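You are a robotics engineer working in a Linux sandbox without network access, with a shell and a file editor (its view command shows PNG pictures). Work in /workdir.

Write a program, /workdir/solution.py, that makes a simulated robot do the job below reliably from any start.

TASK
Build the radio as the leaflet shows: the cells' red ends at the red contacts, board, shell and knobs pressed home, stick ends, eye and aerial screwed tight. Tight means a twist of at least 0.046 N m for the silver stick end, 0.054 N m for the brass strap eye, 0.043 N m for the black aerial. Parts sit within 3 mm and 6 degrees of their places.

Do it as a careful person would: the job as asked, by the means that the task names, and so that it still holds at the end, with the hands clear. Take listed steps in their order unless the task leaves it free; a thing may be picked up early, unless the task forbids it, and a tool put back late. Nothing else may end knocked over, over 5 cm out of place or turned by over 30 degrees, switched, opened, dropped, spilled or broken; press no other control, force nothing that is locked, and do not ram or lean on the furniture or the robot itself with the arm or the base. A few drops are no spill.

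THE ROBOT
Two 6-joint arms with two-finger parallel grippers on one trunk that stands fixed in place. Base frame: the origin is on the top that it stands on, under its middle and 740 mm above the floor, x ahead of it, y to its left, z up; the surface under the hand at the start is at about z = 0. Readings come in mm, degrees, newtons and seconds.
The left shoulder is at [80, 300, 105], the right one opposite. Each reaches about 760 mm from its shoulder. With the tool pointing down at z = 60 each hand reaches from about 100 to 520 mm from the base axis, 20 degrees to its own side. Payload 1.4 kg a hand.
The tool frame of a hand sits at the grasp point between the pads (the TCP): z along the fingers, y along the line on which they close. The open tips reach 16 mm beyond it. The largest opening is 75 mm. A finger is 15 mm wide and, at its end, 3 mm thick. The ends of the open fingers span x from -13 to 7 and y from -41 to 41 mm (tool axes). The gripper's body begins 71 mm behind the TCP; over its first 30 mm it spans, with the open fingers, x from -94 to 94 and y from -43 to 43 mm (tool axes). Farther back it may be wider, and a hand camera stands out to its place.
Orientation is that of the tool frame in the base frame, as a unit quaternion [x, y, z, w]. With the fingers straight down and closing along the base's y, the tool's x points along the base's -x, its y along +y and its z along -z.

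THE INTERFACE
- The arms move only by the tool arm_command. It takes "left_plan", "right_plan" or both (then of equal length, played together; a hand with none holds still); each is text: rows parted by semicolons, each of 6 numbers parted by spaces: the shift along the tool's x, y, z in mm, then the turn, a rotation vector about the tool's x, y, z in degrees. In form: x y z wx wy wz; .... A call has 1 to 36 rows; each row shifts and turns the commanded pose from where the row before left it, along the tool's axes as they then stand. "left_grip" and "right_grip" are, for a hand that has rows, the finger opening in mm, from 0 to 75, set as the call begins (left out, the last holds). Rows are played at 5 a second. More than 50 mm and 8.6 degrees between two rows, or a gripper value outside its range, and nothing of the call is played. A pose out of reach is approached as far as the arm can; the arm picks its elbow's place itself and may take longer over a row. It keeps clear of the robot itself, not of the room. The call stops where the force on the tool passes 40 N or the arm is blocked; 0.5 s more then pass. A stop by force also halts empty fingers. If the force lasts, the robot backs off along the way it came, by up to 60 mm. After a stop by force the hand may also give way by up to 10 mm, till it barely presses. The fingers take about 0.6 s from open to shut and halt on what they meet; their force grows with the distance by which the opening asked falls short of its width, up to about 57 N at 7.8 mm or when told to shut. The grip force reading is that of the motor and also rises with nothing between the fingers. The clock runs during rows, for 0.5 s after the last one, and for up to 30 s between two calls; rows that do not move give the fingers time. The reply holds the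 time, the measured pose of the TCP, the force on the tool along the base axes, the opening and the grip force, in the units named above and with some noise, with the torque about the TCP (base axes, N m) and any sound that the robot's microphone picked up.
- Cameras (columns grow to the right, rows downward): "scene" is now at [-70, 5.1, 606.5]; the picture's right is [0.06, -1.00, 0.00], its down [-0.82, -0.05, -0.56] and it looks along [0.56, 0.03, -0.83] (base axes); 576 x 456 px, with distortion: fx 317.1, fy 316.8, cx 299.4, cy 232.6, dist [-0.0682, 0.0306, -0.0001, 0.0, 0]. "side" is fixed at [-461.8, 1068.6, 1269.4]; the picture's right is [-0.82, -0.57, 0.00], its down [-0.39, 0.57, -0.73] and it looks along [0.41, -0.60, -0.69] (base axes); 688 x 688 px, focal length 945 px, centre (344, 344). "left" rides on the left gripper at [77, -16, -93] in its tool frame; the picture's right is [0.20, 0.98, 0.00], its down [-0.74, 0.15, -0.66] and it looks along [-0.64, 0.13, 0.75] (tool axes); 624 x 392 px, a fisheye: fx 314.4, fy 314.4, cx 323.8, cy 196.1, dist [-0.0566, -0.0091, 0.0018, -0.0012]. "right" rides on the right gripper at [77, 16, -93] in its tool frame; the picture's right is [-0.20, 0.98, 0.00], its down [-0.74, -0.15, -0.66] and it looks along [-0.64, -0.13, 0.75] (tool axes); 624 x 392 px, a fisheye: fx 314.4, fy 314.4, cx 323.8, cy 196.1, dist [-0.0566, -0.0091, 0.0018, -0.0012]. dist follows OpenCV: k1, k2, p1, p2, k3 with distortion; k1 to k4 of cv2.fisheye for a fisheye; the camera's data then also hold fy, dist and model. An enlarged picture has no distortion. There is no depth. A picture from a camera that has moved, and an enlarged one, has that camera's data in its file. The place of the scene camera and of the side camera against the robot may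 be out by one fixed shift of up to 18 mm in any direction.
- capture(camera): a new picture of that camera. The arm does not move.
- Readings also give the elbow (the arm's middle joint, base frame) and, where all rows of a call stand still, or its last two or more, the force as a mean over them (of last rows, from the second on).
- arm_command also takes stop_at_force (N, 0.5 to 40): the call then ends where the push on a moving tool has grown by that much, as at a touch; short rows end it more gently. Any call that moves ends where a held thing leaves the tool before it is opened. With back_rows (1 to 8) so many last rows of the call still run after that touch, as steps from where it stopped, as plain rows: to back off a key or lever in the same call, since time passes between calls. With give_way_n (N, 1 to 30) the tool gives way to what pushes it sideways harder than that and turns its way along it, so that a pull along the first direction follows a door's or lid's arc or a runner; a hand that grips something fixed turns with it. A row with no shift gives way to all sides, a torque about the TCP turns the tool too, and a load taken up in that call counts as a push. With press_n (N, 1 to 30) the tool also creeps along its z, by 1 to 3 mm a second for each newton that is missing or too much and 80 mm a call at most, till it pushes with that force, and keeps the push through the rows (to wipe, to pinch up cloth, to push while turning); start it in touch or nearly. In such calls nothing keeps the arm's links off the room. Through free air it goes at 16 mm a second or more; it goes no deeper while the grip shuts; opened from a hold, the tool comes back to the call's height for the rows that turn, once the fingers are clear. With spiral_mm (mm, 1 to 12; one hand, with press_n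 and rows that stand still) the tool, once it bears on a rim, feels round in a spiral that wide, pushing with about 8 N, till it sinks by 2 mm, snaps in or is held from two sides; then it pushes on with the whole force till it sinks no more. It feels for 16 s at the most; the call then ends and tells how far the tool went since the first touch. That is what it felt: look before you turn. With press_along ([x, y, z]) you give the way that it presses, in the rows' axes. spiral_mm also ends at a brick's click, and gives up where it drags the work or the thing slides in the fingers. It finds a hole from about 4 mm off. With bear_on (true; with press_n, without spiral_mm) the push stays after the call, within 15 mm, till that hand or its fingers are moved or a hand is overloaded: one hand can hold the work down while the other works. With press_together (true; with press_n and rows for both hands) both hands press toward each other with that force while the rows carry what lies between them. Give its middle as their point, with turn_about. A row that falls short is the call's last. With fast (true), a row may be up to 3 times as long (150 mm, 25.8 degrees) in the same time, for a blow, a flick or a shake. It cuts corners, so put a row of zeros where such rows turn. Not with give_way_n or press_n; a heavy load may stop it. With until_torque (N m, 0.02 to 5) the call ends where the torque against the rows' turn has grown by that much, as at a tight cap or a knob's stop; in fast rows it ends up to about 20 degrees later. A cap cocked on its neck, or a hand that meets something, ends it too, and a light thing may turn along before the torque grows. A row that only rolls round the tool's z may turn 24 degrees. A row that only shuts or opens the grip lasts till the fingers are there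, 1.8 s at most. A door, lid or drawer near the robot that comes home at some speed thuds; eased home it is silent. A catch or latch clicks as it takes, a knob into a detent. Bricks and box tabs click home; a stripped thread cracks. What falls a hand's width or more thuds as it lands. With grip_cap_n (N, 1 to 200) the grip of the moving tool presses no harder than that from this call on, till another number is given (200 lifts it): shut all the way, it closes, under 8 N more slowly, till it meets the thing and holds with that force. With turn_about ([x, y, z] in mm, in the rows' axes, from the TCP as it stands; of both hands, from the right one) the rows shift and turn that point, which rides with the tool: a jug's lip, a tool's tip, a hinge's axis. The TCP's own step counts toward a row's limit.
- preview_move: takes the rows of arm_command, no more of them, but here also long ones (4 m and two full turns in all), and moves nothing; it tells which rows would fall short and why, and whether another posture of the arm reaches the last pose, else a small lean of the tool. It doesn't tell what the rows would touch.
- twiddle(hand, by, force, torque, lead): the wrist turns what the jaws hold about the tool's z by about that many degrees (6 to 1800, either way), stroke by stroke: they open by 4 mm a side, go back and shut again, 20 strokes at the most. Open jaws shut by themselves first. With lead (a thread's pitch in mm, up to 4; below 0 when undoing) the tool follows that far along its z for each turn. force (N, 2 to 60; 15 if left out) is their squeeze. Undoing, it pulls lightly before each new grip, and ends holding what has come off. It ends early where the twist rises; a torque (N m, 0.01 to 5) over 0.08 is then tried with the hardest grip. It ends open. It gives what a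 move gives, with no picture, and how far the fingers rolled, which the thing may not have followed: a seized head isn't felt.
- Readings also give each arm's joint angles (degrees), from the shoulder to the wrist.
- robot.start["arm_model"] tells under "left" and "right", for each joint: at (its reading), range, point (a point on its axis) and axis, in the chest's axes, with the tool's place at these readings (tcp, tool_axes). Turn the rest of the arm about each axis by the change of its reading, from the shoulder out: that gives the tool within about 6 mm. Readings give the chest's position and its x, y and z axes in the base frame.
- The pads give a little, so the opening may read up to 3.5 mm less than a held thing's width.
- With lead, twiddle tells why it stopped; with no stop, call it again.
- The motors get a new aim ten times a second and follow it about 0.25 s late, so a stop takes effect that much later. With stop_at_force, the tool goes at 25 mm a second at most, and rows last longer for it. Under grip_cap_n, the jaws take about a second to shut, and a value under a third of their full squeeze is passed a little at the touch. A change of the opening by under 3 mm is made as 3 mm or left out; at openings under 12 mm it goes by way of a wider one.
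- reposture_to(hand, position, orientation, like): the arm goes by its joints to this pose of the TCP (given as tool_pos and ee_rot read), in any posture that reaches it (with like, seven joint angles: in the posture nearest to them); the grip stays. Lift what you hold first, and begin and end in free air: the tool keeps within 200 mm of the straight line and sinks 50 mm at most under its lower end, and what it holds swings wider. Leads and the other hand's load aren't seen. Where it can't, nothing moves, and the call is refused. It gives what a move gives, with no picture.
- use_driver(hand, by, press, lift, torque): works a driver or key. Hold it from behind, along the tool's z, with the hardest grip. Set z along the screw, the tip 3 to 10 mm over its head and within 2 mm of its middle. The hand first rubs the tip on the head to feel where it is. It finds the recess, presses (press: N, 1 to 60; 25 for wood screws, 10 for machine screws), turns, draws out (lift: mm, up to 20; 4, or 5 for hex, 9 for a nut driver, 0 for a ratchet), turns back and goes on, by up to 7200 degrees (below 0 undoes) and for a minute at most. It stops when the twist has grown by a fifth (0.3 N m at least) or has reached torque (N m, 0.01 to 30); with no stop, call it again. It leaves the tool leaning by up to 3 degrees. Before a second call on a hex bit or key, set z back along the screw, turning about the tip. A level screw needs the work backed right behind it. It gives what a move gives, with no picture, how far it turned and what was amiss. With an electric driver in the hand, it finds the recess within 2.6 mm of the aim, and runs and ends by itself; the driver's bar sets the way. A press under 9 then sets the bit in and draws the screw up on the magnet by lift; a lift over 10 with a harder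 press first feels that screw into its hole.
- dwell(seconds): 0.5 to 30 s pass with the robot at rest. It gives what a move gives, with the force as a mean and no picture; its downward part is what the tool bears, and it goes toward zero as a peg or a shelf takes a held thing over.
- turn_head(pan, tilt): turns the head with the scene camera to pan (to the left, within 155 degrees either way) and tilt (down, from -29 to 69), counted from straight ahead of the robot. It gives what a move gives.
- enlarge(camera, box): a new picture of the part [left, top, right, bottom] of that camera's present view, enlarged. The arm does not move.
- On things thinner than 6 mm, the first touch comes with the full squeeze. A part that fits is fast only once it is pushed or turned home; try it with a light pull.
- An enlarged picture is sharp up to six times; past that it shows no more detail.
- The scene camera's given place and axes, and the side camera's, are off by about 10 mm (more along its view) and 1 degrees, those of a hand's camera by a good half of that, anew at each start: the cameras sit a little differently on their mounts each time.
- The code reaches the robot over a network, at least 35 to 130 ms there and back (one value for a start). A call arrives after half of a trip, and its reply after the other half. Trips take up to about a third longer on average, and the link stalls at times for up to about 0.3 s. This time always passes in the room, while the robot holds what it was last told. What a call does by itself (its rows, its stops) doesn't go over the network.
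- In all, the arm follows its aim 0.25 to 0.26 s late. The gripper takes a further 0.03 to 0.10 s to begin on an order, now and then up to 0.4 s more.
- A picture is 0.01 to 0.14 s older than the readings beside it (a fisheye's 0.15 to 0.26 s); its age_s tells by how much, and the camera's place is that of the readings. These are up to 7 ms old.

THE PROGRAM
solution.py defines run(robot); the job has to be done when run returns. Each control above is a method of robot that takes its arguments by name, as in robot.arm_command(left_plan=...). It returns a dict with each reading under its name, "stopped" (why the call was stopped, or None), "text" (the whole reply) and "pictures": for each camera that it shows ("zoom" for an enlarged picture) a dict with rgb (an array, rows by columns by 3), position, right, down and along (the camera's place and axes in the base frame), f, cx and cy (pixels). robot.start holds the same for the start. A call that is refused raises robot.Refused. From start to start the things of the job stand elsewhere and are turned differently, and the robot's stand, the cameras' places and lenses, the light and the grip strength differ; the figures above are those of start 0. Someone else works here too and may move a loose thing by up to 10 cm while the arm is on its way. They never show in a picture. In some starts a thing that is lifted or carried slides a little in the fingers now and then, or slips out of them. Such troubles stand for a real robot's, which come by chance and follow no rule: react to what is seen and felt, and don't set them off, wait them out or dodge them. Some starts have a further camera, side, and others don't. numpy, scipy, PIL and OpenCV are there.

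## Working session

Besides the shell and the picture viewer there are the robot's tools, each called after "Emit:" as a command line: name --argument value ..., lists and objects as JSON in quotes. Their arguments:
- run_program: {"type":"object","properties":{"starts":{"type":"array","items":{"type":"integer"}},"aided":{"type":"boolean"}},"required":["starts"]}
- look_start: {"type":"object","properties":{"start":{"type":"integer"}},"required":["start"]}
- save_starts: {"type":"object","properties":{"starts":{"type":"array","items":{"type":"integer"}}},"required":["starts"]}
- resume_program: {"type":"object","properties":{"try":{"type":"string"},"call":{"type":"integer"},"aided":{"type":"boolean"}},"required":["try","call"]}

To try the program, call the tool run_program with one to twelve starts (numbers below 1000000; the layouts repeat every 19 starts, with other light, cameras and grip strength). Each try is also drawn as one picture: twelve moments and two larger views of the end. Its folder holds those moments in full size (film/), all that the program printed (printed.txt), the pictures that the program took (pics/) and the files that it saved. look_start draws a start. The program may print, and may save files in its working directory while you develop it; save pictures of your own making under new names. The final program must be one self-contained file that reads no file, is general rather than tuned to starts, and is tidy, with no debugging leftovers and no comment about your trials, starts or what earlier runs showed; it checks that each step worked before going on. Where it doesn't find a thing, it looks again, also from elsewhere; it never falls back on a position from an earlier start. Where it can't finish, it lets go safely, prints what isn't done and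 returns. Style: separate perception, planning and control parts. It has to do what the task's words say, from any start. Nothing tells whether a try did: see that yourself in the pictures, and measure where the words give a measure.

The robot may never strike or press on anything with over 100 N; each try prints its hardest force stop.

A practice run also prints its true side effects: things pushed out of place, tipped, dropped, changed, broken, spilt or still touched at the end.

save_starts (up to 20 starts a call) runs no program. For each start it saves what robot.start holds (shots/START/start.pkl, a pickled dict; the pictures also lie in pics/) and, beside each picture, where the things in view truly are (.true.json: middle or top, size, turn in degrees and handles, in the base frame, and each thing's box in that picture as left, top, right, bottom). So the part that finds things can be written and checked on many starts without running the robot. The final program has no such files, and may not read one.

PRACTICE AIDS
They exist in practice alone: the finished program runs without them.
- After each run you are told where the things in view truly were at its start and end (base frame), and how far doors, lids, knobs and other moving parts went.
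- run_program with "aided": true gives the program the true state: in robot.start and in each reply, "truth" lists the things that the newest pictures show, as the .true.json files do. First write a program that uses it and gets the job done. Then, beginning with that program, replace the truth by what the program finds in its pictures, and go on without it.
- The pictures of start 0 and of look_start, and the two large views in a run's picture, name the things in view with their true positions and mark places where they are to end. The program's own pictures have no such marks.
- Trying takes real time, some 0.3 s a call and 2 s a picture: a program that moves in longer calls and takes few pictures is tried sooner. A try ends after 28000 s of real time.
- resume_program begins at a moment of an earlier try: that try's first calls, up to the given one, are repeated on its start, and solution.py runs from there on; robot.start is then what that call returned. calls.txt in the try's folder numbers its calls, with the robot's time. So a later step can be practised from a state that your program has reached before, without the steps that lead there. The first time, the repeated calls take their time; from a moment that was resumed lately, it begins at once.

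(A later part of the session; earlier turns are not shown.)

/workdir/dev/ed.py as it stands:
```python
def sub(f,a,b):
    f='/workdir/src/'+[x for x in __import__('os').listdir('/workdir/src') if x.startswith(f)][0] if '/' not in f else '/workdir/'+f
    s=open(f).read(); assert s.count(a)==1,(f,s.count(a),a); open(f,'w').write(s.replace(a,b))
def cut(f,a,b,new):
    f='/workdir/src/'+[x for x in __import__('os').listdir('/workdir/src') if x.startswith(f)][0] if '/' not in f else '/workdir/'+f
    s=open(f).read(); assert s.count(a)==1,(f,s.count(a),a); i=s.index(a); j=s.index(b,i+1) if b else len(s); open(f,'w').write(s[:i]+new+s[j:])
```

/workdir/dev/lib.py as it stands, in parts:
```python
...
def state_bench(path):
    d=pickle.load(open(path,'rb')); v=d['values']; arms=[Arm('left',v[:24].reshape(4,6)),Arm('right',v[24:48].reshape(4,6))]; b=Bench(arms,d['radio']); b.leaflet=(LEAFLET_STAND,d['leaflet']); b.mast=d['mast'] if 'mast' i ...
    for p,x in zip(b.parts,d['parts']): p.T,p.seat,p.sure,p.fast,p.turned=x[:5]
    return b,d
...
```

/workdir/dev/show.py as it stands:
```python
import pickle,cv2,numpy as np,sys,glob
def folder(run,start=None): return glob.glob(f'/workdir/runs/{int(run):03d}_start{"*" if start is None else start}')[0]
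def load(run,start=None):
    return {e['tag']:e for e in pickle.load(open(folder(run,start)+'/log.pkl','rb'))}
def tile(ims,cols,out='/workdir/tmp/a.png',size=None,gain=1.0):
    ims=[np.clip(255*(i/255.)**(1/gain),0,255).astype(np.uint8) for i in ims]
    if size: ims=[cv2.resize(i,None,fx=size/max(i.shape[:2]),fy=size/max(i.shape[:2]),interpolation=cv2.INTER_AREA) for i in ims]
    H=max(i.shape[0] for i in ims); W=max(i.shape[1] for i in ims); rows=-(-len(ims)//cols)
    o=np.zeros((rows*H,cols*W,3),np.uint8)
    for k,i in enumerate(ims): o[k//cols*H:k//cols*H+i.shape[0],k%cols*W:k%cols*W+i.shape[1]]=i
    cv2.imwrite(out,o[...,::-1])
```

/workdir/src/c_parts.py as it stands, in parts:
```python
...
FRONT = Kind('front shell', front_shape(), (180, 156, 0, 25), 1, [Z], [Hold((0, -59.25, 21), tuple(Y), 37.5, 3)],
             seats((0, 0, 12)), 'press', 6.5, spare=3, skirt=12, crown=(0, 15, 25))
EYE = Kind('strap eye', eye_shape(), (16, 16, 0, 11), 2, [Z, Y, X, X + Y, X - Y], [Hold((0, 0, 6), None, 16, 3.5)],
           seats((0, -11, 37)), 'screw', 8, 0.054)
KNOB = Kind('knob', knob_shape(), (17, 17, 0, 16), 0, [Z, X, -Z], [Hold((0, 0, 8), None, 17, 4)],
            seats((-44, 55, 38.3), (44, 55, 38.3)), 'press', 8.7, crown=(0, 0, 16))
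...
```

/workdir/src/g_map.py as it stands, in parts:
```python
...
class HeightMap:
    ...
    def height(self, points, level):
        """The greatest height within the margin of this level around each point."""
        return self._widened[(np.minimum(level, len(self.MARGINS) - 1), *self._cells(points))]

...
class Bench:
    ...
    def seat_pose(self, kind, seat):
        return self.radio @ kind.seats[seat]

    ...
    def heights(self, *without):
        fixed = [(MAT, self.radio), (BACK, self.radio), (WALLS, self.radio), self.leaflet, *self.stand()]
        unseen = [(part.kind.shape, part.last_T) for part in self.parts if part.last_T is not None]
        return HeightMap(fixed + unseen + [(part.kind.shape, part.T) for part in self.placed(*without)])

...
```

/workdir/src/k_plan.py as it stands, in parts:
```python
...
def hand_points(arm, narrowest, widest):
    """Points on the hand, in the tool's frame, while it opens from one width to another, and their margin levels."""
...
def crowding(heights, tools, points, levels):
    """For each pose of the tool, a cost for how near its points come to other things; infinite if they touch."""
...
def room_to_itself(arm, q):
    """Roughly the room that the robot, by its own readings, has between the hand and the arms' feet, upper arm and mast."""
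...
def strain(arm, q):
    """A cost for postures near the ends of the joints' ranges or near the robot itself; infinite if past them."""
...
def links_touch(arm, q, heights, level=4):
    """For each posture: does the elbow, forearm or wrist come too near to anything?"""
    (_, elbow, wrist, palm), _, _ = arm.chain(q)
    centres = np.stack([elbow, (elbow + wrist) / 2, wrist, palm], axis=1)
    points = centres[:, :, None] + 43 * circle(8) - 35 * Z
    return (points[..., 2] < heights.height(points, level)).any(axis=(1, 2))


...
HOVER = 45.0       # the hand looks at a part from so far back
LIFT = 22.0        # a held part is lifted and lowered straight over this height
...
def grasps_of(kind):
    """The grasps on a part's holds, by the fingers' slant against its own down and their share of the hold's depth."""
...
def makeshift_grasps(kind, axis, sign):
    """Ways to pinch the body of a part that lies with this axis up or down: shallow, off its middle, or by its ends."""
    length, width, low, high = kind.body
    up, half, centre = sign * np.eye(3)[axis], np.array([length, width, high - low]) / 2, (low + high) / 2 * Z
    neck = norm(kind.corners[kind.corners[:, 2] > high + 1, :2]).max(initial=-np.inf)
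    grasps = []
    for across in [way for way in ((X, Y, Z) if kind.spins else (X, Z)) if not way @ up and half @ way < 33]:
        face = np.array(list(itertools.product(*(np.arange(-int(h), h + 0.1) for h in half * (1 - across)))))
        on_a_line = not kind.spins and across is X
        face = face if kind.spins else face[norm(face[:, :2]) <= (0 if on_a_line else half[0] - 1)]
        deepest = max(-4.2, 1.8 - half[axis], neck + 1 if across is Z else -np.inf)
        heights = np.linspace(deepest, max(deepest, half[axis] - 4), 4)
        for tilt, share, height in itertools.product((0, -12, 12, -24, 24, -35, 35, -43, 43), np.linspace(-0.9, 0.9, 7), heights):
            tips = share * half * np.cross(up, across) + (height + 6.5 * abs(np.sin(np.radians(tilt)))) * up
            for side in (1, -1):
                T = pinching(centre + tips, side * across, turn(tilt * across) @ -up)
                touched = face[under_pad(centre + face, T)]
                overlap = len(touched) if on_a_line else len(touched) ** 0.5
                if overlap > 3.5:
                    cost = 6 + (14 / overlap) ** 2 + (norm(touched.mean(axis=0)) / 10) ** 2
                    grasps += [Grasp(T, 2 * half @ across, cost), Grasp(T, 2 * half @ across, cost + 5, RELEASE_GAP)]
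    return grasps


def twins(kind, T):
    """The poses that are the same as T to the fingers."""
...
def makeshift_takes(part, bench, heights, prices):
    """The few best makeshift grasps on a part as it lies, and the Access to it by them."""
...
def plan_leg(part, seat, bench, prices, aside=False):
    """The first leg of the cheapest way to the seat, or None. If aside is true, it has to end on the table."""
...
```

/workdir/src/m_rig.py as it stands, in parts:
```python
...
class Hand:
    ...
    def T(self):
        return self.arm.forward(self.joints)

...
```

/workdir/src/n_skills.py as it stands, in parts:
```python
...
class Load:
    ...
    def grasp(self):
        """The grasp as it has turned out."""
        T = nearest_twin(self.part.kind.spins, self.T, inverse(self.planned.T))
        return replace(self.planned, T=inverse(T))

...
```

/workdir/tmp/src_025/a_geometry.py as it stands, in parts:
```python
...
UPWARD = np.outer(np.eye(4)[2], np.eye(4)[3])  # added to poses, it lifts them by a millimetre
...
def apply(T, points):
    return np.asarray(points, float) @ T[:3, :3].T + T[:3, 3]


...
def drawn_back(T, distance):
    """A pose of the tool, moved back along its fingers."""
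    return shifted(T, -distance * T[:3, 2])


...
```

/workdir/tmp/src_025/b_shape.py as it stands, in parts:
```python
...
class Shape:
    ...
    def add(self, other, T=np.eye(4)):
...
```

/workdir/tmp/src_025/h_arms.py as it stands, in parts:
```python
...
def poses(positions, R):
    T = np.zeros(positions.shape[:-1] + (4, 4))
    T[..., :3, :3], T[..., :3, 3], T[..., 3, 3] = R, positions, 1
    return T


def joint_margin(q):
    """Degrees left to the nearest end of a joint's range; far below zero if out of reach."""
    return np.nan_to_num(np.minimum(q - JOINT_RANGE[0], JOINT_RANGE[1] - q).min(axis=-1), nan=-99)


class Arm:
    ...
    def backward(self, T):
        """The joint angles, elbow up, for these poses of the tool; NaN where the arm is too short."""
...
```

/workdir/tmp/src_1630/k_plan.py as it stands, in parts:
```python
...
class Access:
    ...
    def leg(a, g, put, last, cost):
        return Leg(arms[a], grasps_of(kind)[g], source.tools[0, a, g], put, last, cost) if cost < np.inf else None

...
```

View /workdir/tmp/a.png

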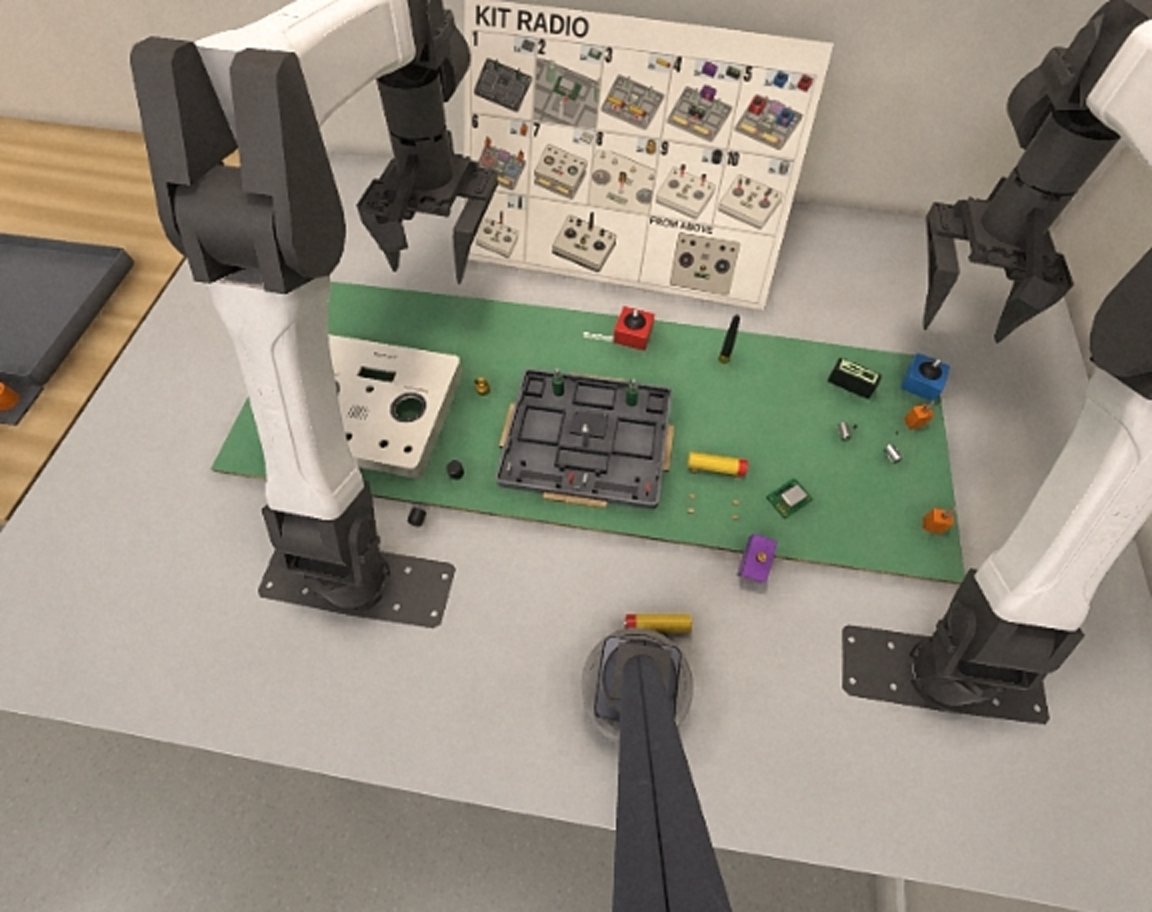

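```bash
cd /workdir && export PYTHONPATH=$PYTHONPATH:/workdir/dev OMP_NUM_THREADS=1 OPENBLAS_NUM_THREADS=1 && sed -n 1,60p src/h_arms.py; cat > tmp/m2.py <<'EOF'
exec(open('/workdir/dev/lib.py').read())
b,d=state_bench('runs/025_start101/state/0339.pkl')
part=[p for p in b.parts if p.kind is KNOB and p.T[2,2]<.5][0]; print(part.T, [a.base for a in b.arms])
for p in b.parts:
    if p.kind is FRONT: p.T=b.seat_pose(FRONT,0); p.seat=0
    elif p.kind is KNOB and p is not part: p.T=b.seat_pose(KNOB,0); p.seat=0
    elif p.kind is EYE: p.T=b.seat_pose(EYE,0); p.seat=0
H=b.heights(part); print(plan_leg(part,b.seat_pose(KNOB,1),b,[]))
grasps=makeshift_grasps(KNOB,1,1)+grasps_of(KNOB)
for arm in b.arms:
    tools=np.array([t@g.T for t in twins(KNOB,part.T) for g in grasps]); G_=[g for t in range(2) for g in grasps]
    ok=(tools[:,2,2]<-np.cos(np.radians(50)))&(np.abs(tools[:,2,1])<.33); q=arm.backward(tools); m=joint_margin(q); reach=ok&(m>3.5)
    print(arm.side,ok.sum(),reach.sum())
    if reach.any():
        k=np.flatnonzero(reach); room=room_to_itself(arm,q[k]); lt=links_touch(arm,q[k],H); cr=np.array([crowding(H,tools[i:i+1],*hand_points(arm,G_[i].width,G_[i].width+2*G_[i].gap))[0] for i in k])
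        hov=poses(tools[k,:3,3]-HOVER*tools[k,:3,2],tools[k,:3,:3]); hs=strain(arm,arm.backward(hov)); ls=strain(arm,arm.backward(tools[k]+LIFT*UPWARD))
        seen=set()
        for j,i in enumerate(k):
            key=(tuple(tools[i,:3,2].round(1)),tuple(tools[i,:3,0].round(1)))
            if key in seen: continue
            seen.add(key); print(tools[i,:3,2],tools[i,:3,0],q[i].round(),room[j].round(),lt[j],cr[j],hs[j].round(),ls[j].round())
EOF
python tmp/m2.py 2>&1 | cut -c1-200 | head -50
```

```text
# ======================================================================
# Arms: kinematics
#
# Joint angles q are turn, shoulder, elbow, wrist pitch, wrist yaw and
# roll. All functions here take whole arrays of postures or poses.
# ======================================================================

JOINT_RANGE = np.array([[-148, -88, 2, -88, 2, -118], [173, 118, 175, 88, 178, 118]], float)


def turns_about(axis, angles):
    """Rotation matrices about axis 0, 1 or 2."""
    a, b = (axis + 1) % 3, (axis + 2) % 3
    R = np.zeros(np.shape(angles) + (3, 3))
    R[..., axis, axis] = 1
    R[..., a, a] = R[..., b, b] = np.cos(np.radians(angles))
    R[..., b, a] = np.sin(np.radians(angles))
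    R[..., a, b] = -R[..., b, a]
    return R


def poses(positions, R):
    T = np.zeros(positions.shape[:-1] + (4, 4))
    T[..., :3, :3], T[..., :3, 3], T[..., 3, 3] = R, positions, 1
    return T


def joint_margin(q):
    """Degrees left to the nearest end of a joint's range; far below zero if out of reach."""
    return np.nan_to_num(np.minimum(q - JOINT_RANGE[0], JOINT_RANGE[1] - q).min(axis=-1), nan=-99)


class Arm:
    """An arm's links, with as much of its errors as is known."""

    SHOULDER, TCP = np.array([20.0, 0, 105]), np.array([-44.0, 0, -166.3])
    UPPER, FOREARM, BEND, WRIST = 264.0, 252.24, 13.76, 74.0
    MASSES = (1.3, 1.0, 0.5, 0.4, 0.7)  # kg, of the links after the shoulder

    def __init__(self, side, errors=np.zeros((4, 6))):
        self.side = side
        self.sign = 1 if side == 'right' else -1
        self.set_errors(errors)

    def set_errors(self, errors):
        """Rows: the joints' offsets, their sag per N m, the step of the camera's mount and that of the base."""
        self.offsets, self.softness, self.mount_step, base_step = errors
        self.base, self.base_axes = np.array([60, -300 * self.sign, 0]) + base_step[:3], turn(base_step[3:])

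    def chain(self, q):
        """The places of shoulder, elbow and the two wrist joints, the axes of all joints, and the tool's pose."""
        q = np.moveaxis(q + self.offsets, -1, 0)
        turned = self.base_axes @ turns_about(2, self.sign * q[0])
        shoulder = self.base + turned @ self.SHOULDER
        elbow = shoulder + self.UPPER * (turned @ turns_about(1, q[1]))[..., 2]
        wrist = elbow + self.FOREARM * (turned @ turns_about(1, q[1] + q[2] - self.BEND))[..., 2]
        pitched = turned @ turns_about(1, q[1] + q[2] + q[3] - 180)
        palm = wrist - self.WRIST * pitched[..., 2]
[[  0.     0.07  -1.   126.53]
 [ -0.     1.     0.07 256.5 ]
 [  1.    -0.     0.     8.47]
 [  0.     0.     0.     1.  ]] [array([ 58.36, 301.62,  -2.65]), array([  64.9 , -302.44,   -5.25])]
None
left 876 626
[ 0.61 -0.04 -0.79] [-0.79  0.05 -0.62] [106. -58. 159.  84. 122. 107.] -71.0 True inf inf inf
[-0.71  0.05 -0.71] [-0.7   0.05  0.71] [ 13.  22. 131.  69.  79.   7.] 14.0 False inf 0.0 2.0
[-0.  0. -1.] [-1.    0.07  0.  ] [ 22. -34. 152.  60.  86.  19.] -15.0 False inf inf inf
[ 0.31 -0.02 -0.95] [-0.95  0.06 -0.31] [ 38. -58. 156.  64.  96.  34.] -35.0 False inf inf inf
[-0.31  0.02 -0.95] [-0.95  0.06  0.31] [ 16. -10. 144.  61.  82.  13.] -2.0 False inf 1.0 4.0
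[-0.  0. -1.] [ 1.   -0.07 -0.  ] [  69.  -61.  158.   80.   85. -113.] -83.0 False inf inf inf
[-0.21  0.01 -0.98] [-0.98  0.07  0.21] [ 18. -19. 148.  61.  83.  15.] -9.0 False inf 4.0 inf
[ 0.21 -0.01 -0.98] [ 0.98 -0.07  0.21] [121. -58. 160.  80.  96. -61.] -89.0 True inf inf inf
[ 0.21 -0.01 -0.98] [-0.98  0.07 -0.21] [ 33. -53. 155.  64.  91.  30.] -34.0 False inf inf inf
[-0.41  0.03 -0.91] [-0.91  0.06  0.41] [ 15.  -4. 143.  63.  81.  11.] 3.0 False inf 1.0 5.0
[ 0.41 -0.03 -0.91] [ 0.91 -0.06  0.41] [147. -42. 162.  75. 101. -34.] -90.0 True inf inf inf
[ 0.41 -0.03 -0.91] [-0.91  0.06 -0.41] [ 55. -65. 157.  70. 104.  51.] -50.0 False inf inf inf
[-0.57  0.04 -0.82] [-0.82  0.05  0.57] [ 14.   9. 138.  66.  80.   9.] 8.0 False inf 0.0 5.0
[ 0.57 -0.04 -0.82] [ 0.82 -0.05  0.57] [156. -23. 162.  68. 102. -22.] -88.0 True inf inf inf
[ 0.68 -0.05 -0.73] [ 0.73 -0.05  0.68] [160.  -9. 161.  63. 102. -17.] -86.0 True inf inf inf
[-0.  0. -1.] [-0.07 -1.   -0.  ] [ -8. -50. 156.  72.  86.  79.] -59.0 False inf inf inf
[-0.  0. -1.] [0.07 1.   0.  ] [ 51. -40. 153.  63.  85. -42.] -26.0 False inf inf inf
[ 0.01  0.21 -0.98] [-0.07 -0.98 -0.21] [ 23. -47. 154.  75.  97. 111.] -61.0 False inf inf inf
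[ 0.01  0.21 -0.98] [0.07 0.98 0.21] [ 62. -25. 150.  62.  91. -31.] -25.0 False inf inf inf
[-0.01 -0.21 -0.98] [-0.07 -0.98  0.21] [-34. -41. 157.  69.  78.  53.] -54.0 True inf inf inf
[-0.01 -0.21 -0.98] [ 0.07  0.98 -0.21] [ 31. -50. 155.  67.  75. -61.] -38.0 False inf inf inf
[ 0.03  0.41 -0.91] [0.06 0.91 0.41] [ 68. -10. 146.  62.  95. -23.] -21.0 False inf inf inf
[-0.03 -0.41 -0.91] [-0.06 -0.91  0.41] [-48. -25. 156.  66.  73.  37.] -49.0 False inf inf inf
[-0.03 -0.41 -0.91] [ 0.06  0.91 -0.41] [  0. -50. 155.  74.  62. -93.] -48.0 False inf inf inf
[ 0.04  0.57 -0.82] [0.06 0.82 0.57] [ 72.   3. 142.  64.  97. -18.] -14.0 False inf inf inf
[-0.04 -0.57 -0.82] [-0.05 -0.82  0.57] [-55.  -9. 155.  63.  70.  28.] -46.0 False inf inf inf
[-0.04 -0.57 -0.82] [ 0.05  0.82 -0.57] [ -17.  -42.  156.   78.   54. -114.] -51.0 True inf inf inf
[ 0.05  0.68 -0.73] [0.05 0.73 0.68] [ 74.  13. 139.  66.  99. -15.] -11.0 False inf 7.0 inf
[-0.05 -0.68 -0.73] [-0.05 -0.73  0.68] [-59.   3. 153.  61.  69.  23.] -44.0 False inf inf inf
[ 0.31 -0.02 -0.95] [ 0.95 -0.06  0.31] [131. -53. 161.  78. 100. -50.] -91.0 True inf inf inf
right 876 90
[ 0.03  0.41 -0.91] [-0.06 -0.91 -0.41] [84. 65. 29. 58. 89. -5.] -53.0 False inf inf inf
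[ 0.04  0.57 -0.82] [-0.06 -0.82 -0.57] [84. 46. 67. 28. 89. -5.] -48.0 False inf inf inf
[ 0.05  0.68 -0.73] [-0.05 -0.73 -0.68] [84. 40. 82. 11. 88. -4.] -42.0 False inf inf inf
```

```bash
cd /workdir && export PYTHONPATH=$PYTHONPATH:/workdir/dev OMP_NUM_THREADS=1 OPENBLAS_NUM_THREADS=1 && cat > tmp/m2.py <<'EOF'
exec(open('/workdir/dev/lib.py').read())
b,d=state_bench('runs/025_start101/state/0339.pkl')
part=[p for p in b.parts if p.kind is KNOB and p.T[2,2]<.5][0]
for p in b.parts:
    if p.kind is FRONT: p.T=b.seat_pose(FRONT,0); p.seat=0
    elif p.kind is KNOB and p is not part: p.T=b.seat_pose(KNOB,0); p.seat=0
    elif p.kind is EYE: p.T=b.seat_pose(EYE,0); p.seat=0
H=b.heights(part); arm=b.arms[0]
grasps=makeshift_grasps(KNOB,1,1)
tools=np.array([t@g.T for t in twins(KNOB,part.T) for g in grasps]); G_=[g for t in range(2) for g in grasps]
q=arm.backward(tools); k=np.flatnonzero((joint_margin(q)>3.5)&(tools[:,0,2]<-.35))
k=k[room_to_itself(arm,q[k])>0]
for i in k[::2][:60]:
    P,L=hand_points(arm,G_[i].width,G_[i].width+2*G_[i].gap); W=apply(tools[i],P); room=W[:,2]-H.height(W,L)-np.where(L==0,1.2,3); j=room.argmin()
    hov=drawn_back(tools[i],HOVER)
    print(tools[i,0,2].round(2),tools[i,:3,3].round(),round(G_[i].cost),room_to_itself(arm,q[i:i+1]).round(),'worst',P[j].round(),W[j].round(),room[j].round(1),crowding(H,hov[None],P,L),strain(arm,arm.backward(hov[None])).round(),strain(arm,arm.backward(tools[i:i+1]+LIFT*UPWARD)).round())
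grasps,src=makeshift_takes(part,b,H,[]); print(src.costs.round())
EOF
python tmp/m2.py 2>&1 | cut -c1-200 | awk 'NR%2==1' | head -40
```

```text
-0.41 [118. 257.  22.] 7 [3.] worst [ 78.  -3. -80.] [ 79. 257. 126.] -26.6 [0.] [1.] [5.]
-0.41 [123. 257.  22.] 8 [5.] worst [ 78.  -3. -80.] [ 84. 256. 126.] -26.6 [0.] [0.] [3.]
-0.41 [127. 256.  22.] 10 [7.] worst [ 78.  -3. -80.] [ 89. 256. 126.] -26.6 [0.] [0.] [2.]
-0.57 [121. 257.  21.] 7 [8.] worst [-18. -10.   1.] [134. 246.  10.] -1.0 [0.7] [0.] [5.]
-0.57 [125. 257.  21.] 9 [12.] worst [-18. -10.   1.] [139. 246.  10.] -1.1 [0.7] [0.] [3.]
-0.57 [130. 256.  21.] 14 [16.] worst [-13. -10.   7.] [136. 246.   8.] -1.3 [0.7] [0.] [1.]
-0.68 [125. 257.  20.] 8 [10.] worst [-94. -44. -62.] [233. 206.   2.] -9.5 [2.7] [0.] [4.]
-0.68 [129. 256.  20.] 12 [14.] worst [-94. -44. -62.] [237. 205.   2.] -9.5 [2.7] [0.] [2.]
[[[inf inf inf inf inf inf inf inf inf inf]
```

```bash
cd /workdir && export PYTHONPATH=$PYTHONPATH:/workdir/dev OMP_NUM_THREADS=1 OPENBLAS_NUM_THREADS=1 && python - <<'EOF'
from ed import *
sub('k_',"heights = np.linspace(deepest, max(deepest, half[axis] - 4), 4)","heights = deepest + np.array([0, 0.15, 0.33, 0.67, 1]) * max(0, half[axis] - 4 - deepest)")
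EOF
cat >> tmp/m2.py <<'EOF'
print('----'); leg=plan_leg(part,b.seat_pose(KNOB,1),b,[]); print(leg and (leg.arm.side,leg.cost,leg.take,leg.grasp.cost,leg.grasp.gap,leg.put))
EOF
python tmp/m2.py 2>&1 | cut -c1-200 | grep -v "^-0.41\|^-0.68" | tail -32
```

```text
-0.57 [121. 257.  21.] 7 [8.] worst [-18. -10.   1.] [134. 246.  10.] -1.0 [0.7] [0.] [5.]
-0.57 [121. 257.  22.] 10 [8.] worst [-18. -10.   1.] [134. 246.  11.] 0.3 [0.] [0.] [5.]
-0.57 [123. 257.  21.] 7 [10.] worst [-18. -10.   1.] [136. 246.  10.] -1.0 [0.7] [0.] [4.]
-0.57 [123. 257.  22.] 9 [10.] worst [-18. -10.   1.] [136. 246.  11.] 0.3 [0.] [0.] [4.]
-0.57 [125. 257.  21.] 9 [12.] worst [-18. -10.   1.] [139. 246.  10.] -1.1 [0.7] [0.] [3.]
-0.57 [125. 257.  22.] 9 [12.] worst [-18. -10.   1.] [139. 246.  11.] 0.3 [0.] [0.] [3.]
-0.57 [128. 256.  21.] 10 [14.] worst [-13.  18.   7.] [136. 274.   8.] -1.3 [0.7] [0.] [2.]
-0.57 [128. 256.  22.] 14 [14.] worst [-13.  18.   7.] [136. 274.   9.] 0.0 [0.] [0.] [2.]
-0.57 [130. 256.  21.] 14 [16.] worst [-13. -10.   7.] [136. 246.   8.] -1.3 [0.7] [0.] [1.]
[[[13. 14. 16. 12. 13. 14. 16. 12. inf inf]
  [inf inf inf inf inf inf inf inf inf inf]]]
----
('left', np.float64(61.628319503207514), array([[ -0.82,   0.07,  -0.57, 125.32],
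       [  0.05,   1.  ,   0.04, 256.58],
       [  0.57,   0.  ,  -0.82,  22.41],
       [  0.  ,   0.  ,   0.  ,   1.  ]]), np.float64(9.265), 5.0, array([[  0.14,  -0.98,   0.1 , 278.82],
       [ -0.81,  -0.17,  -0.56, 426.67],
       [  0.57,   0.  ,  -0.82,  30.33],
       [  0.  ,   0.  ,   0.  ,   1.  ]]))
```

```bash
cd /workdir && export PYTHONPATH=$PYTHONPATH:/workdir/dev OMP_NUM_THREADS=1 OPENBLAS_NUM_THREADS=1 && cat dev/truth.py | head -30; timeout 560 python tmp/v2.py 2>&1 | cut -c1-330
```

```text
def layout_truth(s):
    import json,glob
    T={}
    for f in sorted(glob.glob(f'/workdir/shots/{s}/pics/*.true.json')):
        d=json.load(open(f)); d=d if isinstance(d,list) else d.get('things',d)
        for t in d: T[(t['name'],tuple(t['centre']))]=t
    return list(T.values())
def truth_pose(K,t):
    yaw,tilt=t['yaw'],t['tilt']
    if K is CELL: R=rot_z(yaw)@rot_y(90)
    else: R=rot_z(yaw)@rot_y(tilt if tilt>30 else 0)
    T=pose(np.array(t['centre'])-R@K.middle,R); low=apply(T,K.corners)[:,2].min()
    return shifted(T,-min(low,0)*Z)
def bench_from_truth(tr):
    a=[t for t in tr if 'aerial' in t['name']][0]['centre']; b=Bench([Arm(s,np.array(Calibration.USUAL_ERRORS)) for s in ('left','right')],pose([a[0]-140,a[1]+150,8.],rot_z(-90)))
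    for t in tr:
        K=[k for k in LEAFLET_ORDER if k.name in t['name']][0]; p=[p for p in b.parts if p.kind is K and p.T is None][0]; p.T=truth_pose(K,t)
    return b
def real_bench(L):
    b=bench_from_truth(layout_truth(L)); d=pickle.load(open(f'/workdir/tmp/lay{L}.pkl','rb')); b.leaflet=(LEAFLET_STAND,d['leaflet'])
    for p,T in zip(b.parts,d['parts']): p.T=T
    return b
def slant(g): return f"{angle_between(g.T[:3,2],-Z):.0f}"+('m' if g.cost>6 else '')+('g' if g.gap<TAKE_GAP else '')
0 legs 22 38s: boar r0:9|cell l90:2|cell r90:18 r90|modu r15:9|disp r0:3|gimb l0:4|gimb r0:4|swit r0:19 l0|swit r90:53 l52 l0|shel l0:4|eye l0:6|knob l0:1|knob r0:6|end r52:33 l0|end r52:33 l0|aeri l15:18
1 legs 23 29s: boar l15:20 l0|cell l90:2|cell l90:2|modu r0:18 l0|disp r0:17 l0|gimb l0:4|gimb r15:11|swit r0:18 l0|swit r15:11|shel l0:2|eye l45:31 l0|knob l0:1|knob l0:7|end l52:32 l0|end r52:33 l0|aeri l15:18
2 legs 22 35s: boar r0:18 l0|cell l90:2|cell r90:19 l90|modu r15:14|disp r15:12|gimb l0:4|gimb r0:7|swit l0:4|swit r15:11|shel l0:2|eye l52:31 l0|knob l0:1|knob l0:4|end r52:33 l0|end r90:48 l52 l0|aeri l0:11
3 legs 26 70s: boar l0:11|cell l90:2|cell l90:2|modu l15:9|disp l0:17 l0|gimb l0:7|gimb r15:11|swit l0:4|swit r108:47 l45 l0|shel l0:6|eye l45:34 l0|knob l0:1|knob l72:42 r45 l0|end r90:47 l52 l0|end r78m:62 r52 l0|aeri l0:10
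4 legs 25 41s: boar r0:18 l0|cell l90:2|cell r90:2|modu r15:9|disp r0:18 l0|gimb r30:23 l0|gimb r0:4|swit r0:22 l0|swit r0:5|shel l0:2|eye l90:43 l45 l0|knob l0:2|knob l0:5|end r52:38 l0|end r52:39 r0|aeri r0:27 l0
5 legs 24 44s: boar r0:9|cell l90:2|cell r90:2|modu r15:9|disp r0:3|gimb l0:7|gimb r45:31 r0|swit r0:19 l0|swit r0:8|shel l0:2|eye l45:28 l0|knob l0:1|knob l108:49 l45 l0|end r52:33 l0|end r90m:57 r52 l0|aeri l15:18
6 legs 23 44s: boar l0:4|cell l90:2|cell l90m:40 l90|modu l0:4|disp r0:3|gimb l0:5|gimb r0:4|swit r0:19 l0|swit r0:8|shel l0:2|eye l0:6|knob l0:1|knob l114m:63 l45 l0|end r52:38 l0|end r90m:56 r52 l0|aeri l15:18
7 legs 28 53s: boar r0:18 l0|cell l90m:28 l90|cell r90:18 l90|modu r15:11|disp r0:3|gimb l0:5|gimb r0:4|swit r0:22 l0|swit r108:47 r52 r0|shel l0:2|eye l90:44 l45 l0|knob l0:2|knob l0:13|end r52:43 l0|end r90:50 r52 r0|aeri r0:27 l0
8 legs 24 35s: boar r0:18 l0|cell l90:2|cell l90:2|modu r0:18 l0|disp r15:18 l0|gimb l15:11|gimb r15:11|swit l0:4|swit r15:11|shel l0:3|eye l90:43 r45 l0|knob l0:1|knob l0:4|end r52:32 l0|end r90:49 l52 l0|aeri l15:27
9 legs 27 43s: boar r0:18 l0|cell l90:2|cell l90:2|modu r0:18 l0|disp r0:17 l0|gimb l15:12|gimb r15:20 l0|swit r0:18 l0|swit r0:18 l0|shel l0:2|eye l90:44 r45 l0|knob l0:1|knob l0:3|end r52:36 l0|end r90m:56 r52 l0|aeri l0:11
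10 legs 24 46s: boar r0:18 l0|cell l90:2|cell l90:3|modu l15:19|disp l0:2|gimb l30:23 l0|gimb r15:11|swit l15:19|swit r90:41 r45 l0|shel l0:2|eye l52:29 l0|knob l0:1|knob l0:4|end r52:33 l0|end r90:48 l52 l0|aeri l15:18
11 legs 24 40s: boar l0:4|cell l90:2|cell l90:2|modu r0:18 l0|disp l15:12|gimb l15:11|gimb r15:19|swit l15:12|swit r0:18 l0|shel l0:2|eye l72:46 r45 l0|knob l0:1|knob l0:3|end r90:48 l52 l0|end r90:52 l52 l0|aeri l0:11
12 legs 27 49s: boar l15:20 l0|cell l90:2|cell l90:5|modu l0:3|disp r0:3|gimb r15:15|gimb r0:4|swit r0:19 l0|swit r108:42 l52 l0|shel l0:17 l0|eye l45:29 l0|knob l0:1|knob l125m:73 l45 l0|end r0:22 l0|end r90:49 r52 l0|aeri l15:18
13 legs 26 47s: boar r0:21 l0|cell l90:3|cell l90:3|modu r0:18 l0|disp l15:11|gimb l15:11|gimb r15:11|swit r0:18 l0|swit r90:41 l45 l0|shel l0:2|eye l90:43 r45 l0|knob l0:1|knob l0:4|end r52:33 l0|end r90:48 l52 l0|aeri l15:18
14 legs 25 50s: boar r0:19 l0|cell l90:2|cell l90:3|modu r0:21 l0|disp l0:3|gimb l0:5|gimb r15:11|swit r0:18 l0|swit r108:43 l52 l0|shel l0:2|eye l52:29 l0|knob l0:1|knob l0:4|end l52:33 l0|end r90:48 l52 l0|aeri l15:18
15 legs 23 39s: boar r0:19 l0|cell l90:2|cell l90:9|modu l45:26 l0|disp r0:17 l0|gimb l0:5|gimb r15:11|swit l0:4|swit l0:4|shel l0:5|eye l90:43 l45 l0|knob l0:1|knob l0:3|end r52:33 l0|end r52:37 l0|aeri l0:10
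16 legs 23 36s: boar l0:5|cell l90:2|cell l90:2|modu r0:19 l0|disp r15:13|gimb l24m:38 l0|gimb r15:12|swit r0:18 l0|swit r15:11|shel l0:2|eye l45:30 l0|knob l0:1|knob l12m:29 l0|end l52:32 l0|end r52:37 l0|aeri l15:19
17 legs 22 26s: boar r0:19 l0|cell l90:2|cell l90:3|modu r0:18 l0|disp r15:12|gimb l0:5|gimb r15:11|swit l15:11|swit r15:11|shel l0:17 l0|eye l0:6|knob l0:2|knob l0:4|end r52:32 l0|end r135:58 r52 l0|aeri l15:19
18 legs 27 54s: boar r0:18 l0|cell l90:2|cell r90:2|modu r15:9|disp r0:3|gimb l0:4|gimb r0:4|swit l0:8|swit r125m:70 l52 l0|shel l0:17 l0|eye l108:46 l52 l0|knob l0:2|knob l90:43 l45 l0|end r52:33 l0|end r90m:57 r52 l0|aeri l15:18
```

```bash
cd /workdir && export PYTHONPATH=$PYTHONPATH:/workdir/dev OMP_NUM_THREADS=1 OPENBLAS_NUM_THREADS=1 && cat dev/fake.py | cut -c1-220; (timeout 280 python dev/fake.py 6 2>&1 | tail -8 | cut -c1-250) & (timeout 280 python dev/fake.py 7 2>&1 | tail -8 | cut -c1-250); wait
```

```text
"""kinematic stand-in, to catch plain errors: python dev/fake.py LAYOUT"""
exec(open("/workdir/dev/lib.py").read())
exec(open('/workdir/dev/truth.py').read())
import pickle,time
L=int(sys.argv[1]); start=pickle.load(open(f'/workdir/shots/{L}/start.pkl','rb'))
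class Fake:
    class Refused(Exception): pass
    def __init__(s):
        s.start=start; s.r={k:v for k,v in start.items() if k!='pictures'}; s.n=0; s.t=0; s.turn=0
    def reply(s,**k): s.n+=1; return {**s.r,'stopped':None,'text':'','pictures':{},**k}
    def arm_command(s,**k):
        stop=None; text=''
        for side in ('left','right'):
            if side+'_plan' not in k: continue
            T=pose(s.r[side+'_tool_pos'],Rotation.from_quat(s.r[side+'_ee_rot']).as_matrix()); rows=[np.array(r.split(),float) for r in k[side+'_plan'].split(';')]
            assert len(rows)<=36; s.t+=.2*len(rows)+.6
            for r in rows:
                assert norm(r[:3])<=50 and norm(r[3:])<=8.6,r
                T=stepped(T,r)
                if joint_margin(Arm(side).backward(T))<0: print('out of reach',side); text='out of reach'; break
                if 'until_torque' in k:
                    s.turn+=r[5]
                    if s.turn>1080: stop='torque'; break
            s.r[side+'_tool_pos']=T[:3,3]; s.r[side+'_ee_rot']=Rotation.from_matrix(T[:3,:3]).as_quat()
            if side+'_grip' in k: s.r[side+'_width']=max(k[side+'_grip'],WIDTH[0] if 'grip_cap_n' in k else 0)
        if k.get('press_n',0)>=16: text='heard: snap'
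        return s.reply(stopped=stop,text=text)
    def enlarge(s,camera,box):
        assert box[2]-box[0]>4 and box[3]-box[1]>4,box
        d=dict(start['pictures'][camera])
        if camera!='scene':
            h=[h for h in b.rig.hands.values() if h.arm.side==camera][0]; T=h.read_pose@b.rig.calibration.stated_mounts[h.arm]
            d.update(position=T[:3,3],right=T[:3,0],down=T[:3,1],along=T[:3,2])
        s.n+=1; return dict(text='',stopped=None,pictures={'zoom':d})
    def preview_move(s,**k): return dict(text='',stopped=None)
WIDTH=[0]
fit_resting=lambda p,k,T,*a: Sighting(T,.9);  locate=lambda *a: Sighting(np.eye(4),0.); fit_held=lambda p,k,T,*a: Sighting(T,.9)
fit_shape=lambda p,s,T,*a,**k: Fit(T,.9,100,np.eye(6))
judge=lambda p,k,f,*a: Sighting(f.T,.9); locate=lambda p,k,near,*a: Sighting(pose(near),0.)
R=Fake(); b=Builder(R); b.bench=real_bench(L); b.bench.arms=list(b.rig.hands); b.rig.calibration.rough_radio=b.bench.radio
_take=Builder.take
def take(s,part,leg): WIDTH[0]=leg.grasp.width; R.turn=0; print('   leg',leg.arm.side,slant(leg.grasp),leg.last,round(leg.cost,1)); return _take(s,part,leg)
Builder.take=take; Builder.survey=lambda s:s.park_both()
_bi=build_in
def build_in(b,kind,seat):
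    print(kind.name,R.n,round(R.t))
    try: _bi(b,kind,seat)
    except Setback as e: print('SETBACK',e); raise
b.park_both(); build(b); b.stand_clear()
print(R.n,R.t)
   leg left 0 True 4.8
stick end 419 719
   leg right 90m False 53.4
   leg right 52 False 29.6
   leg left 0 True 4.9
aerial 494 889
   leg left 15 True 15.0
539 1010.799999999997
stick end 482 858
   leg right 90 False 46.8
   leg right 52 False 31.2
   leg right 0 True 6.4
aerial 556 1025
   leg right 0 False 24.4
   leg left 0 True 7.1
619 1192.199999999995
```

```bash
cd /workdir && export PYTHONPATH=$PYTHONPATH:/workdir/dev && cat dev/build.py dev/harness.py | cut -c1-260; python dev/build.py final && python -m py_compile solution.py && wc solution.py && python dev/build.py dev && python -m py_compile solution.py && wc solution.py && rm -rf tmp/src_027 && cp -r src tmp/src_027
```

```text
import sys,glob
s=''.join(open(f).read() for f in sorted(glob.glob('/workdir/src/*.py')))
if sys.argv[1]!='final':
    args=sys.argv[2:]
    for a in [a for a in args if a.endswith('.pkl')]:
        s+='\nSAVED = '+repr(open(a,'rb').read())+'\nSTART = '+repr(open(a.split('state/')[0]+'start.pkl','rb').read())+'\n'
    hooks=''.join(open(f'/workdir/dev/{f}.py').read()+'\n' for f in ['truth']+[a for a in args if not a.endswith('.pkl')]+['hooks'])
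    s+='\nHOOKS = '+repr(hooks)+'\n'+open('/workdir/dev/harness.py').read()
open('/workdir/solution.py','w').write(s); compile(s,'solution.py','exec'); print(s.count('\n'),'lines')


# ---------------- development harness ----------------
import pickle, time, os, traceback
np.set_printoptions(precision=2, suppress=True, linewidth=200)
TRACE = open('trace.txt', 'w'); STATE = dict(n=0, pics=0, t0=time.time(), depth=0, builder=None, truth=None, t=0)
def note(*a):
    print(f'[{STATE["n"]:4d} {STATE["t"]:6.1f}]' + ' ' * STATE['depth'], *a, file=TRACE, flush=True)
SKIP = ('stops so far', 'stopped in row', 't:', 'left_', 'right_', 'chest', 'head pan', 'left joints allow', 'right joints allow')
def slim(d): return {**d, 'pictures': {k: {**v, 'rgb': np.zeros(v['rgb'].shape[:2] + (0,), np.uint8)} for k, v in d['pictures'].items()}}
class Spy:
    def __init__(s, r): s.r = r; s.start = pickle.loads(START) if 'START' in G else r.start; pickle.dump(slim(s.start), open('start.pkl', 'wb')); s.Refused = r.Refused; STATE['truth'] = r.start.get('truth')
    def __getattr__(s, name):
        def f(**k):
            STATE['n'] += 1
            try: r = getattr(s.r, name)(**k)
            except s.r.Refused as e: note('REFUSED', name, e); raise
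            STATE['t'] = r.get('t', STATE['t'])
            if r.get('truth'): STATE['truth'] = r['truth']
            if name in ('enlarge', 'capture'): STATE['data'] = r['pictures']; return r
            h = k.get('hand') or ('left' if 'left_plan' in k else 'right')
            extra = ' | '.join(l for l in r['text'].split('\n') if not l.startswith(SKIP))
            opts = {a: (round(v, 2) if isinstance(v, float) else v) for a, v in k.items() if not a.endswith('plan') and a != 'press_along'}
            if name == 'preview_move' or h + '_tool_pos' not in r: note(' .', name, extra); return r
            b = STATE['builder']; p = pose(r[h + '_tool_pos'], Rotation.from_quat(r[h + '_ee_rot']).as_matrix())
            T = p
            if b: hd = list(b.rig.hands.values())[h == 'right']; q = hd.ideal.backward(p); T = hd.arm.forward(q + hd.arm.sag(q))
            note(' .', h[0], name[:7], k.get(h + '_plan', ';').count(';') + 1, opts or '', T[:3, 3], 'F', r[h + '_force'], *(['M', r[h + '_torque'], 'roll', r[h + '_joint angles'][-1]] if 'until_torque' in k or STATE.get('M') else []), 'w', r[h + '_width'], r[
            return r
        return f
def shot(pic, items, text, hiders=()):
    STATE['pics'] += 1; im = np.clip(255 * (pic.rgb / 255.) ** (1 / 1.3), 0, 255).astype(np.uint8)
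    for k, (sh, T) in enumerate(items):
        for p in Outline(pic, sh, T, hiders, limit=2000).pixels:
            cv2.circle(im, tuple(np.round(p * 16).astype(int)), 9, [(255, 0, 255), (0, 255, 255), (255, 255, 0)][k % 3], -1, cv2.LINE_AA, 4)
    for c, w in (((0, 0, 0), 4), ((255, 255, 0), 1)): cv2.putText(im, f'{STATE["n"]} {text}', (3, 20), 0, .7, c, w)
    os.makedirs('look', exist_ok=True); cv2.imwrite(f'look/{STATE["n"]:04d}_{STATE["pics"]:03d}.jpg', im[..., ::-1])
def keep(tag, pic, **more):
    os.makedirs('keep', exist_ok=True)
    d = dict(tag=tag, jpg=cv2.imencode('.jpg', pic.rgb, [1, 97])[1], f=pic.f, centre=pic.centre, T=pic.T, tool=getattr(pic, 'tool', None), read=getattr(pic, 'read', None), truth=STATE['truth'], n=STATE['n'], **more)
    b = STATE['builder']
    if b and b.bench: d.update(radio=b.bench.radio, parts=[(p.kind.name, p.T, p.seat) for p in b.bench.parts], widths=[h.width for h in b.rig.hands.values()])
    pickle.dump(d, open(f'keep/{STATE["n"]:04d}_{tag}.pkl', 'wb'))
def after(owner, name):
    def deco(g):
        f = owner[name] if isinstance(owner, dict) else getattr(owner, name)
        def w(*a, **k):
            r = f(*a, **k); g(r, *a, **k); return r
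        owner.__setitem__(name, w) if isinstance(owner, dict) else setattr(owner, name, w)
    return deco
def traced(cls, name):
    f = getattr(cls, name)
    def w(s, *a, **k):
        note(name, *[x.kind.name if isinstance(x, Part) else x.name if isinstance(x, Kind) else x for x in a if isinstance(x, (Part, Kind, int))]); STATE['depth'] += 1
        try: return f(s, *a, **k)
        except Setback as e: note('SETBACK', name, e); raise
        except Exception as e:
            if not getattr(e, 'told', 0): e.told = 1; note('BUG', traceback.format_exc()); print('BUG', name, repr(e))
            raise
        finally: STATE['depth'] -= 1
    setattr(cls, name, w)
def off_truth(kind, T):
    c = apply(STATE.get('to_true', np.eye(4)) @ T, kind.middle); d = [c - t['centre'] for t in STATE['truth'] or [] if kind.name in t['name']]
    return min(d, key=norm).round(1) if d else None
G = globals()
exec(HOOKS)
_run = run
def run(robot):
    _init = Builder.__init__
    def init(s, r): _init(s, r); STATE['builder'] = s
    Builder.__init__ = init
    try: (G.get('dev_run') or _run)(Spy(robot))
    except Exception: note(traceback.format_exc()); print(traceback.format_exc()[-700:])
    print('real', round(time.time() - STATE['t0']), 'cpu', round(time.process_time()))
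2914 lines
  2914  17997 144267 solution.py
2990 lines
  2990  18985 157024 solution.py
```

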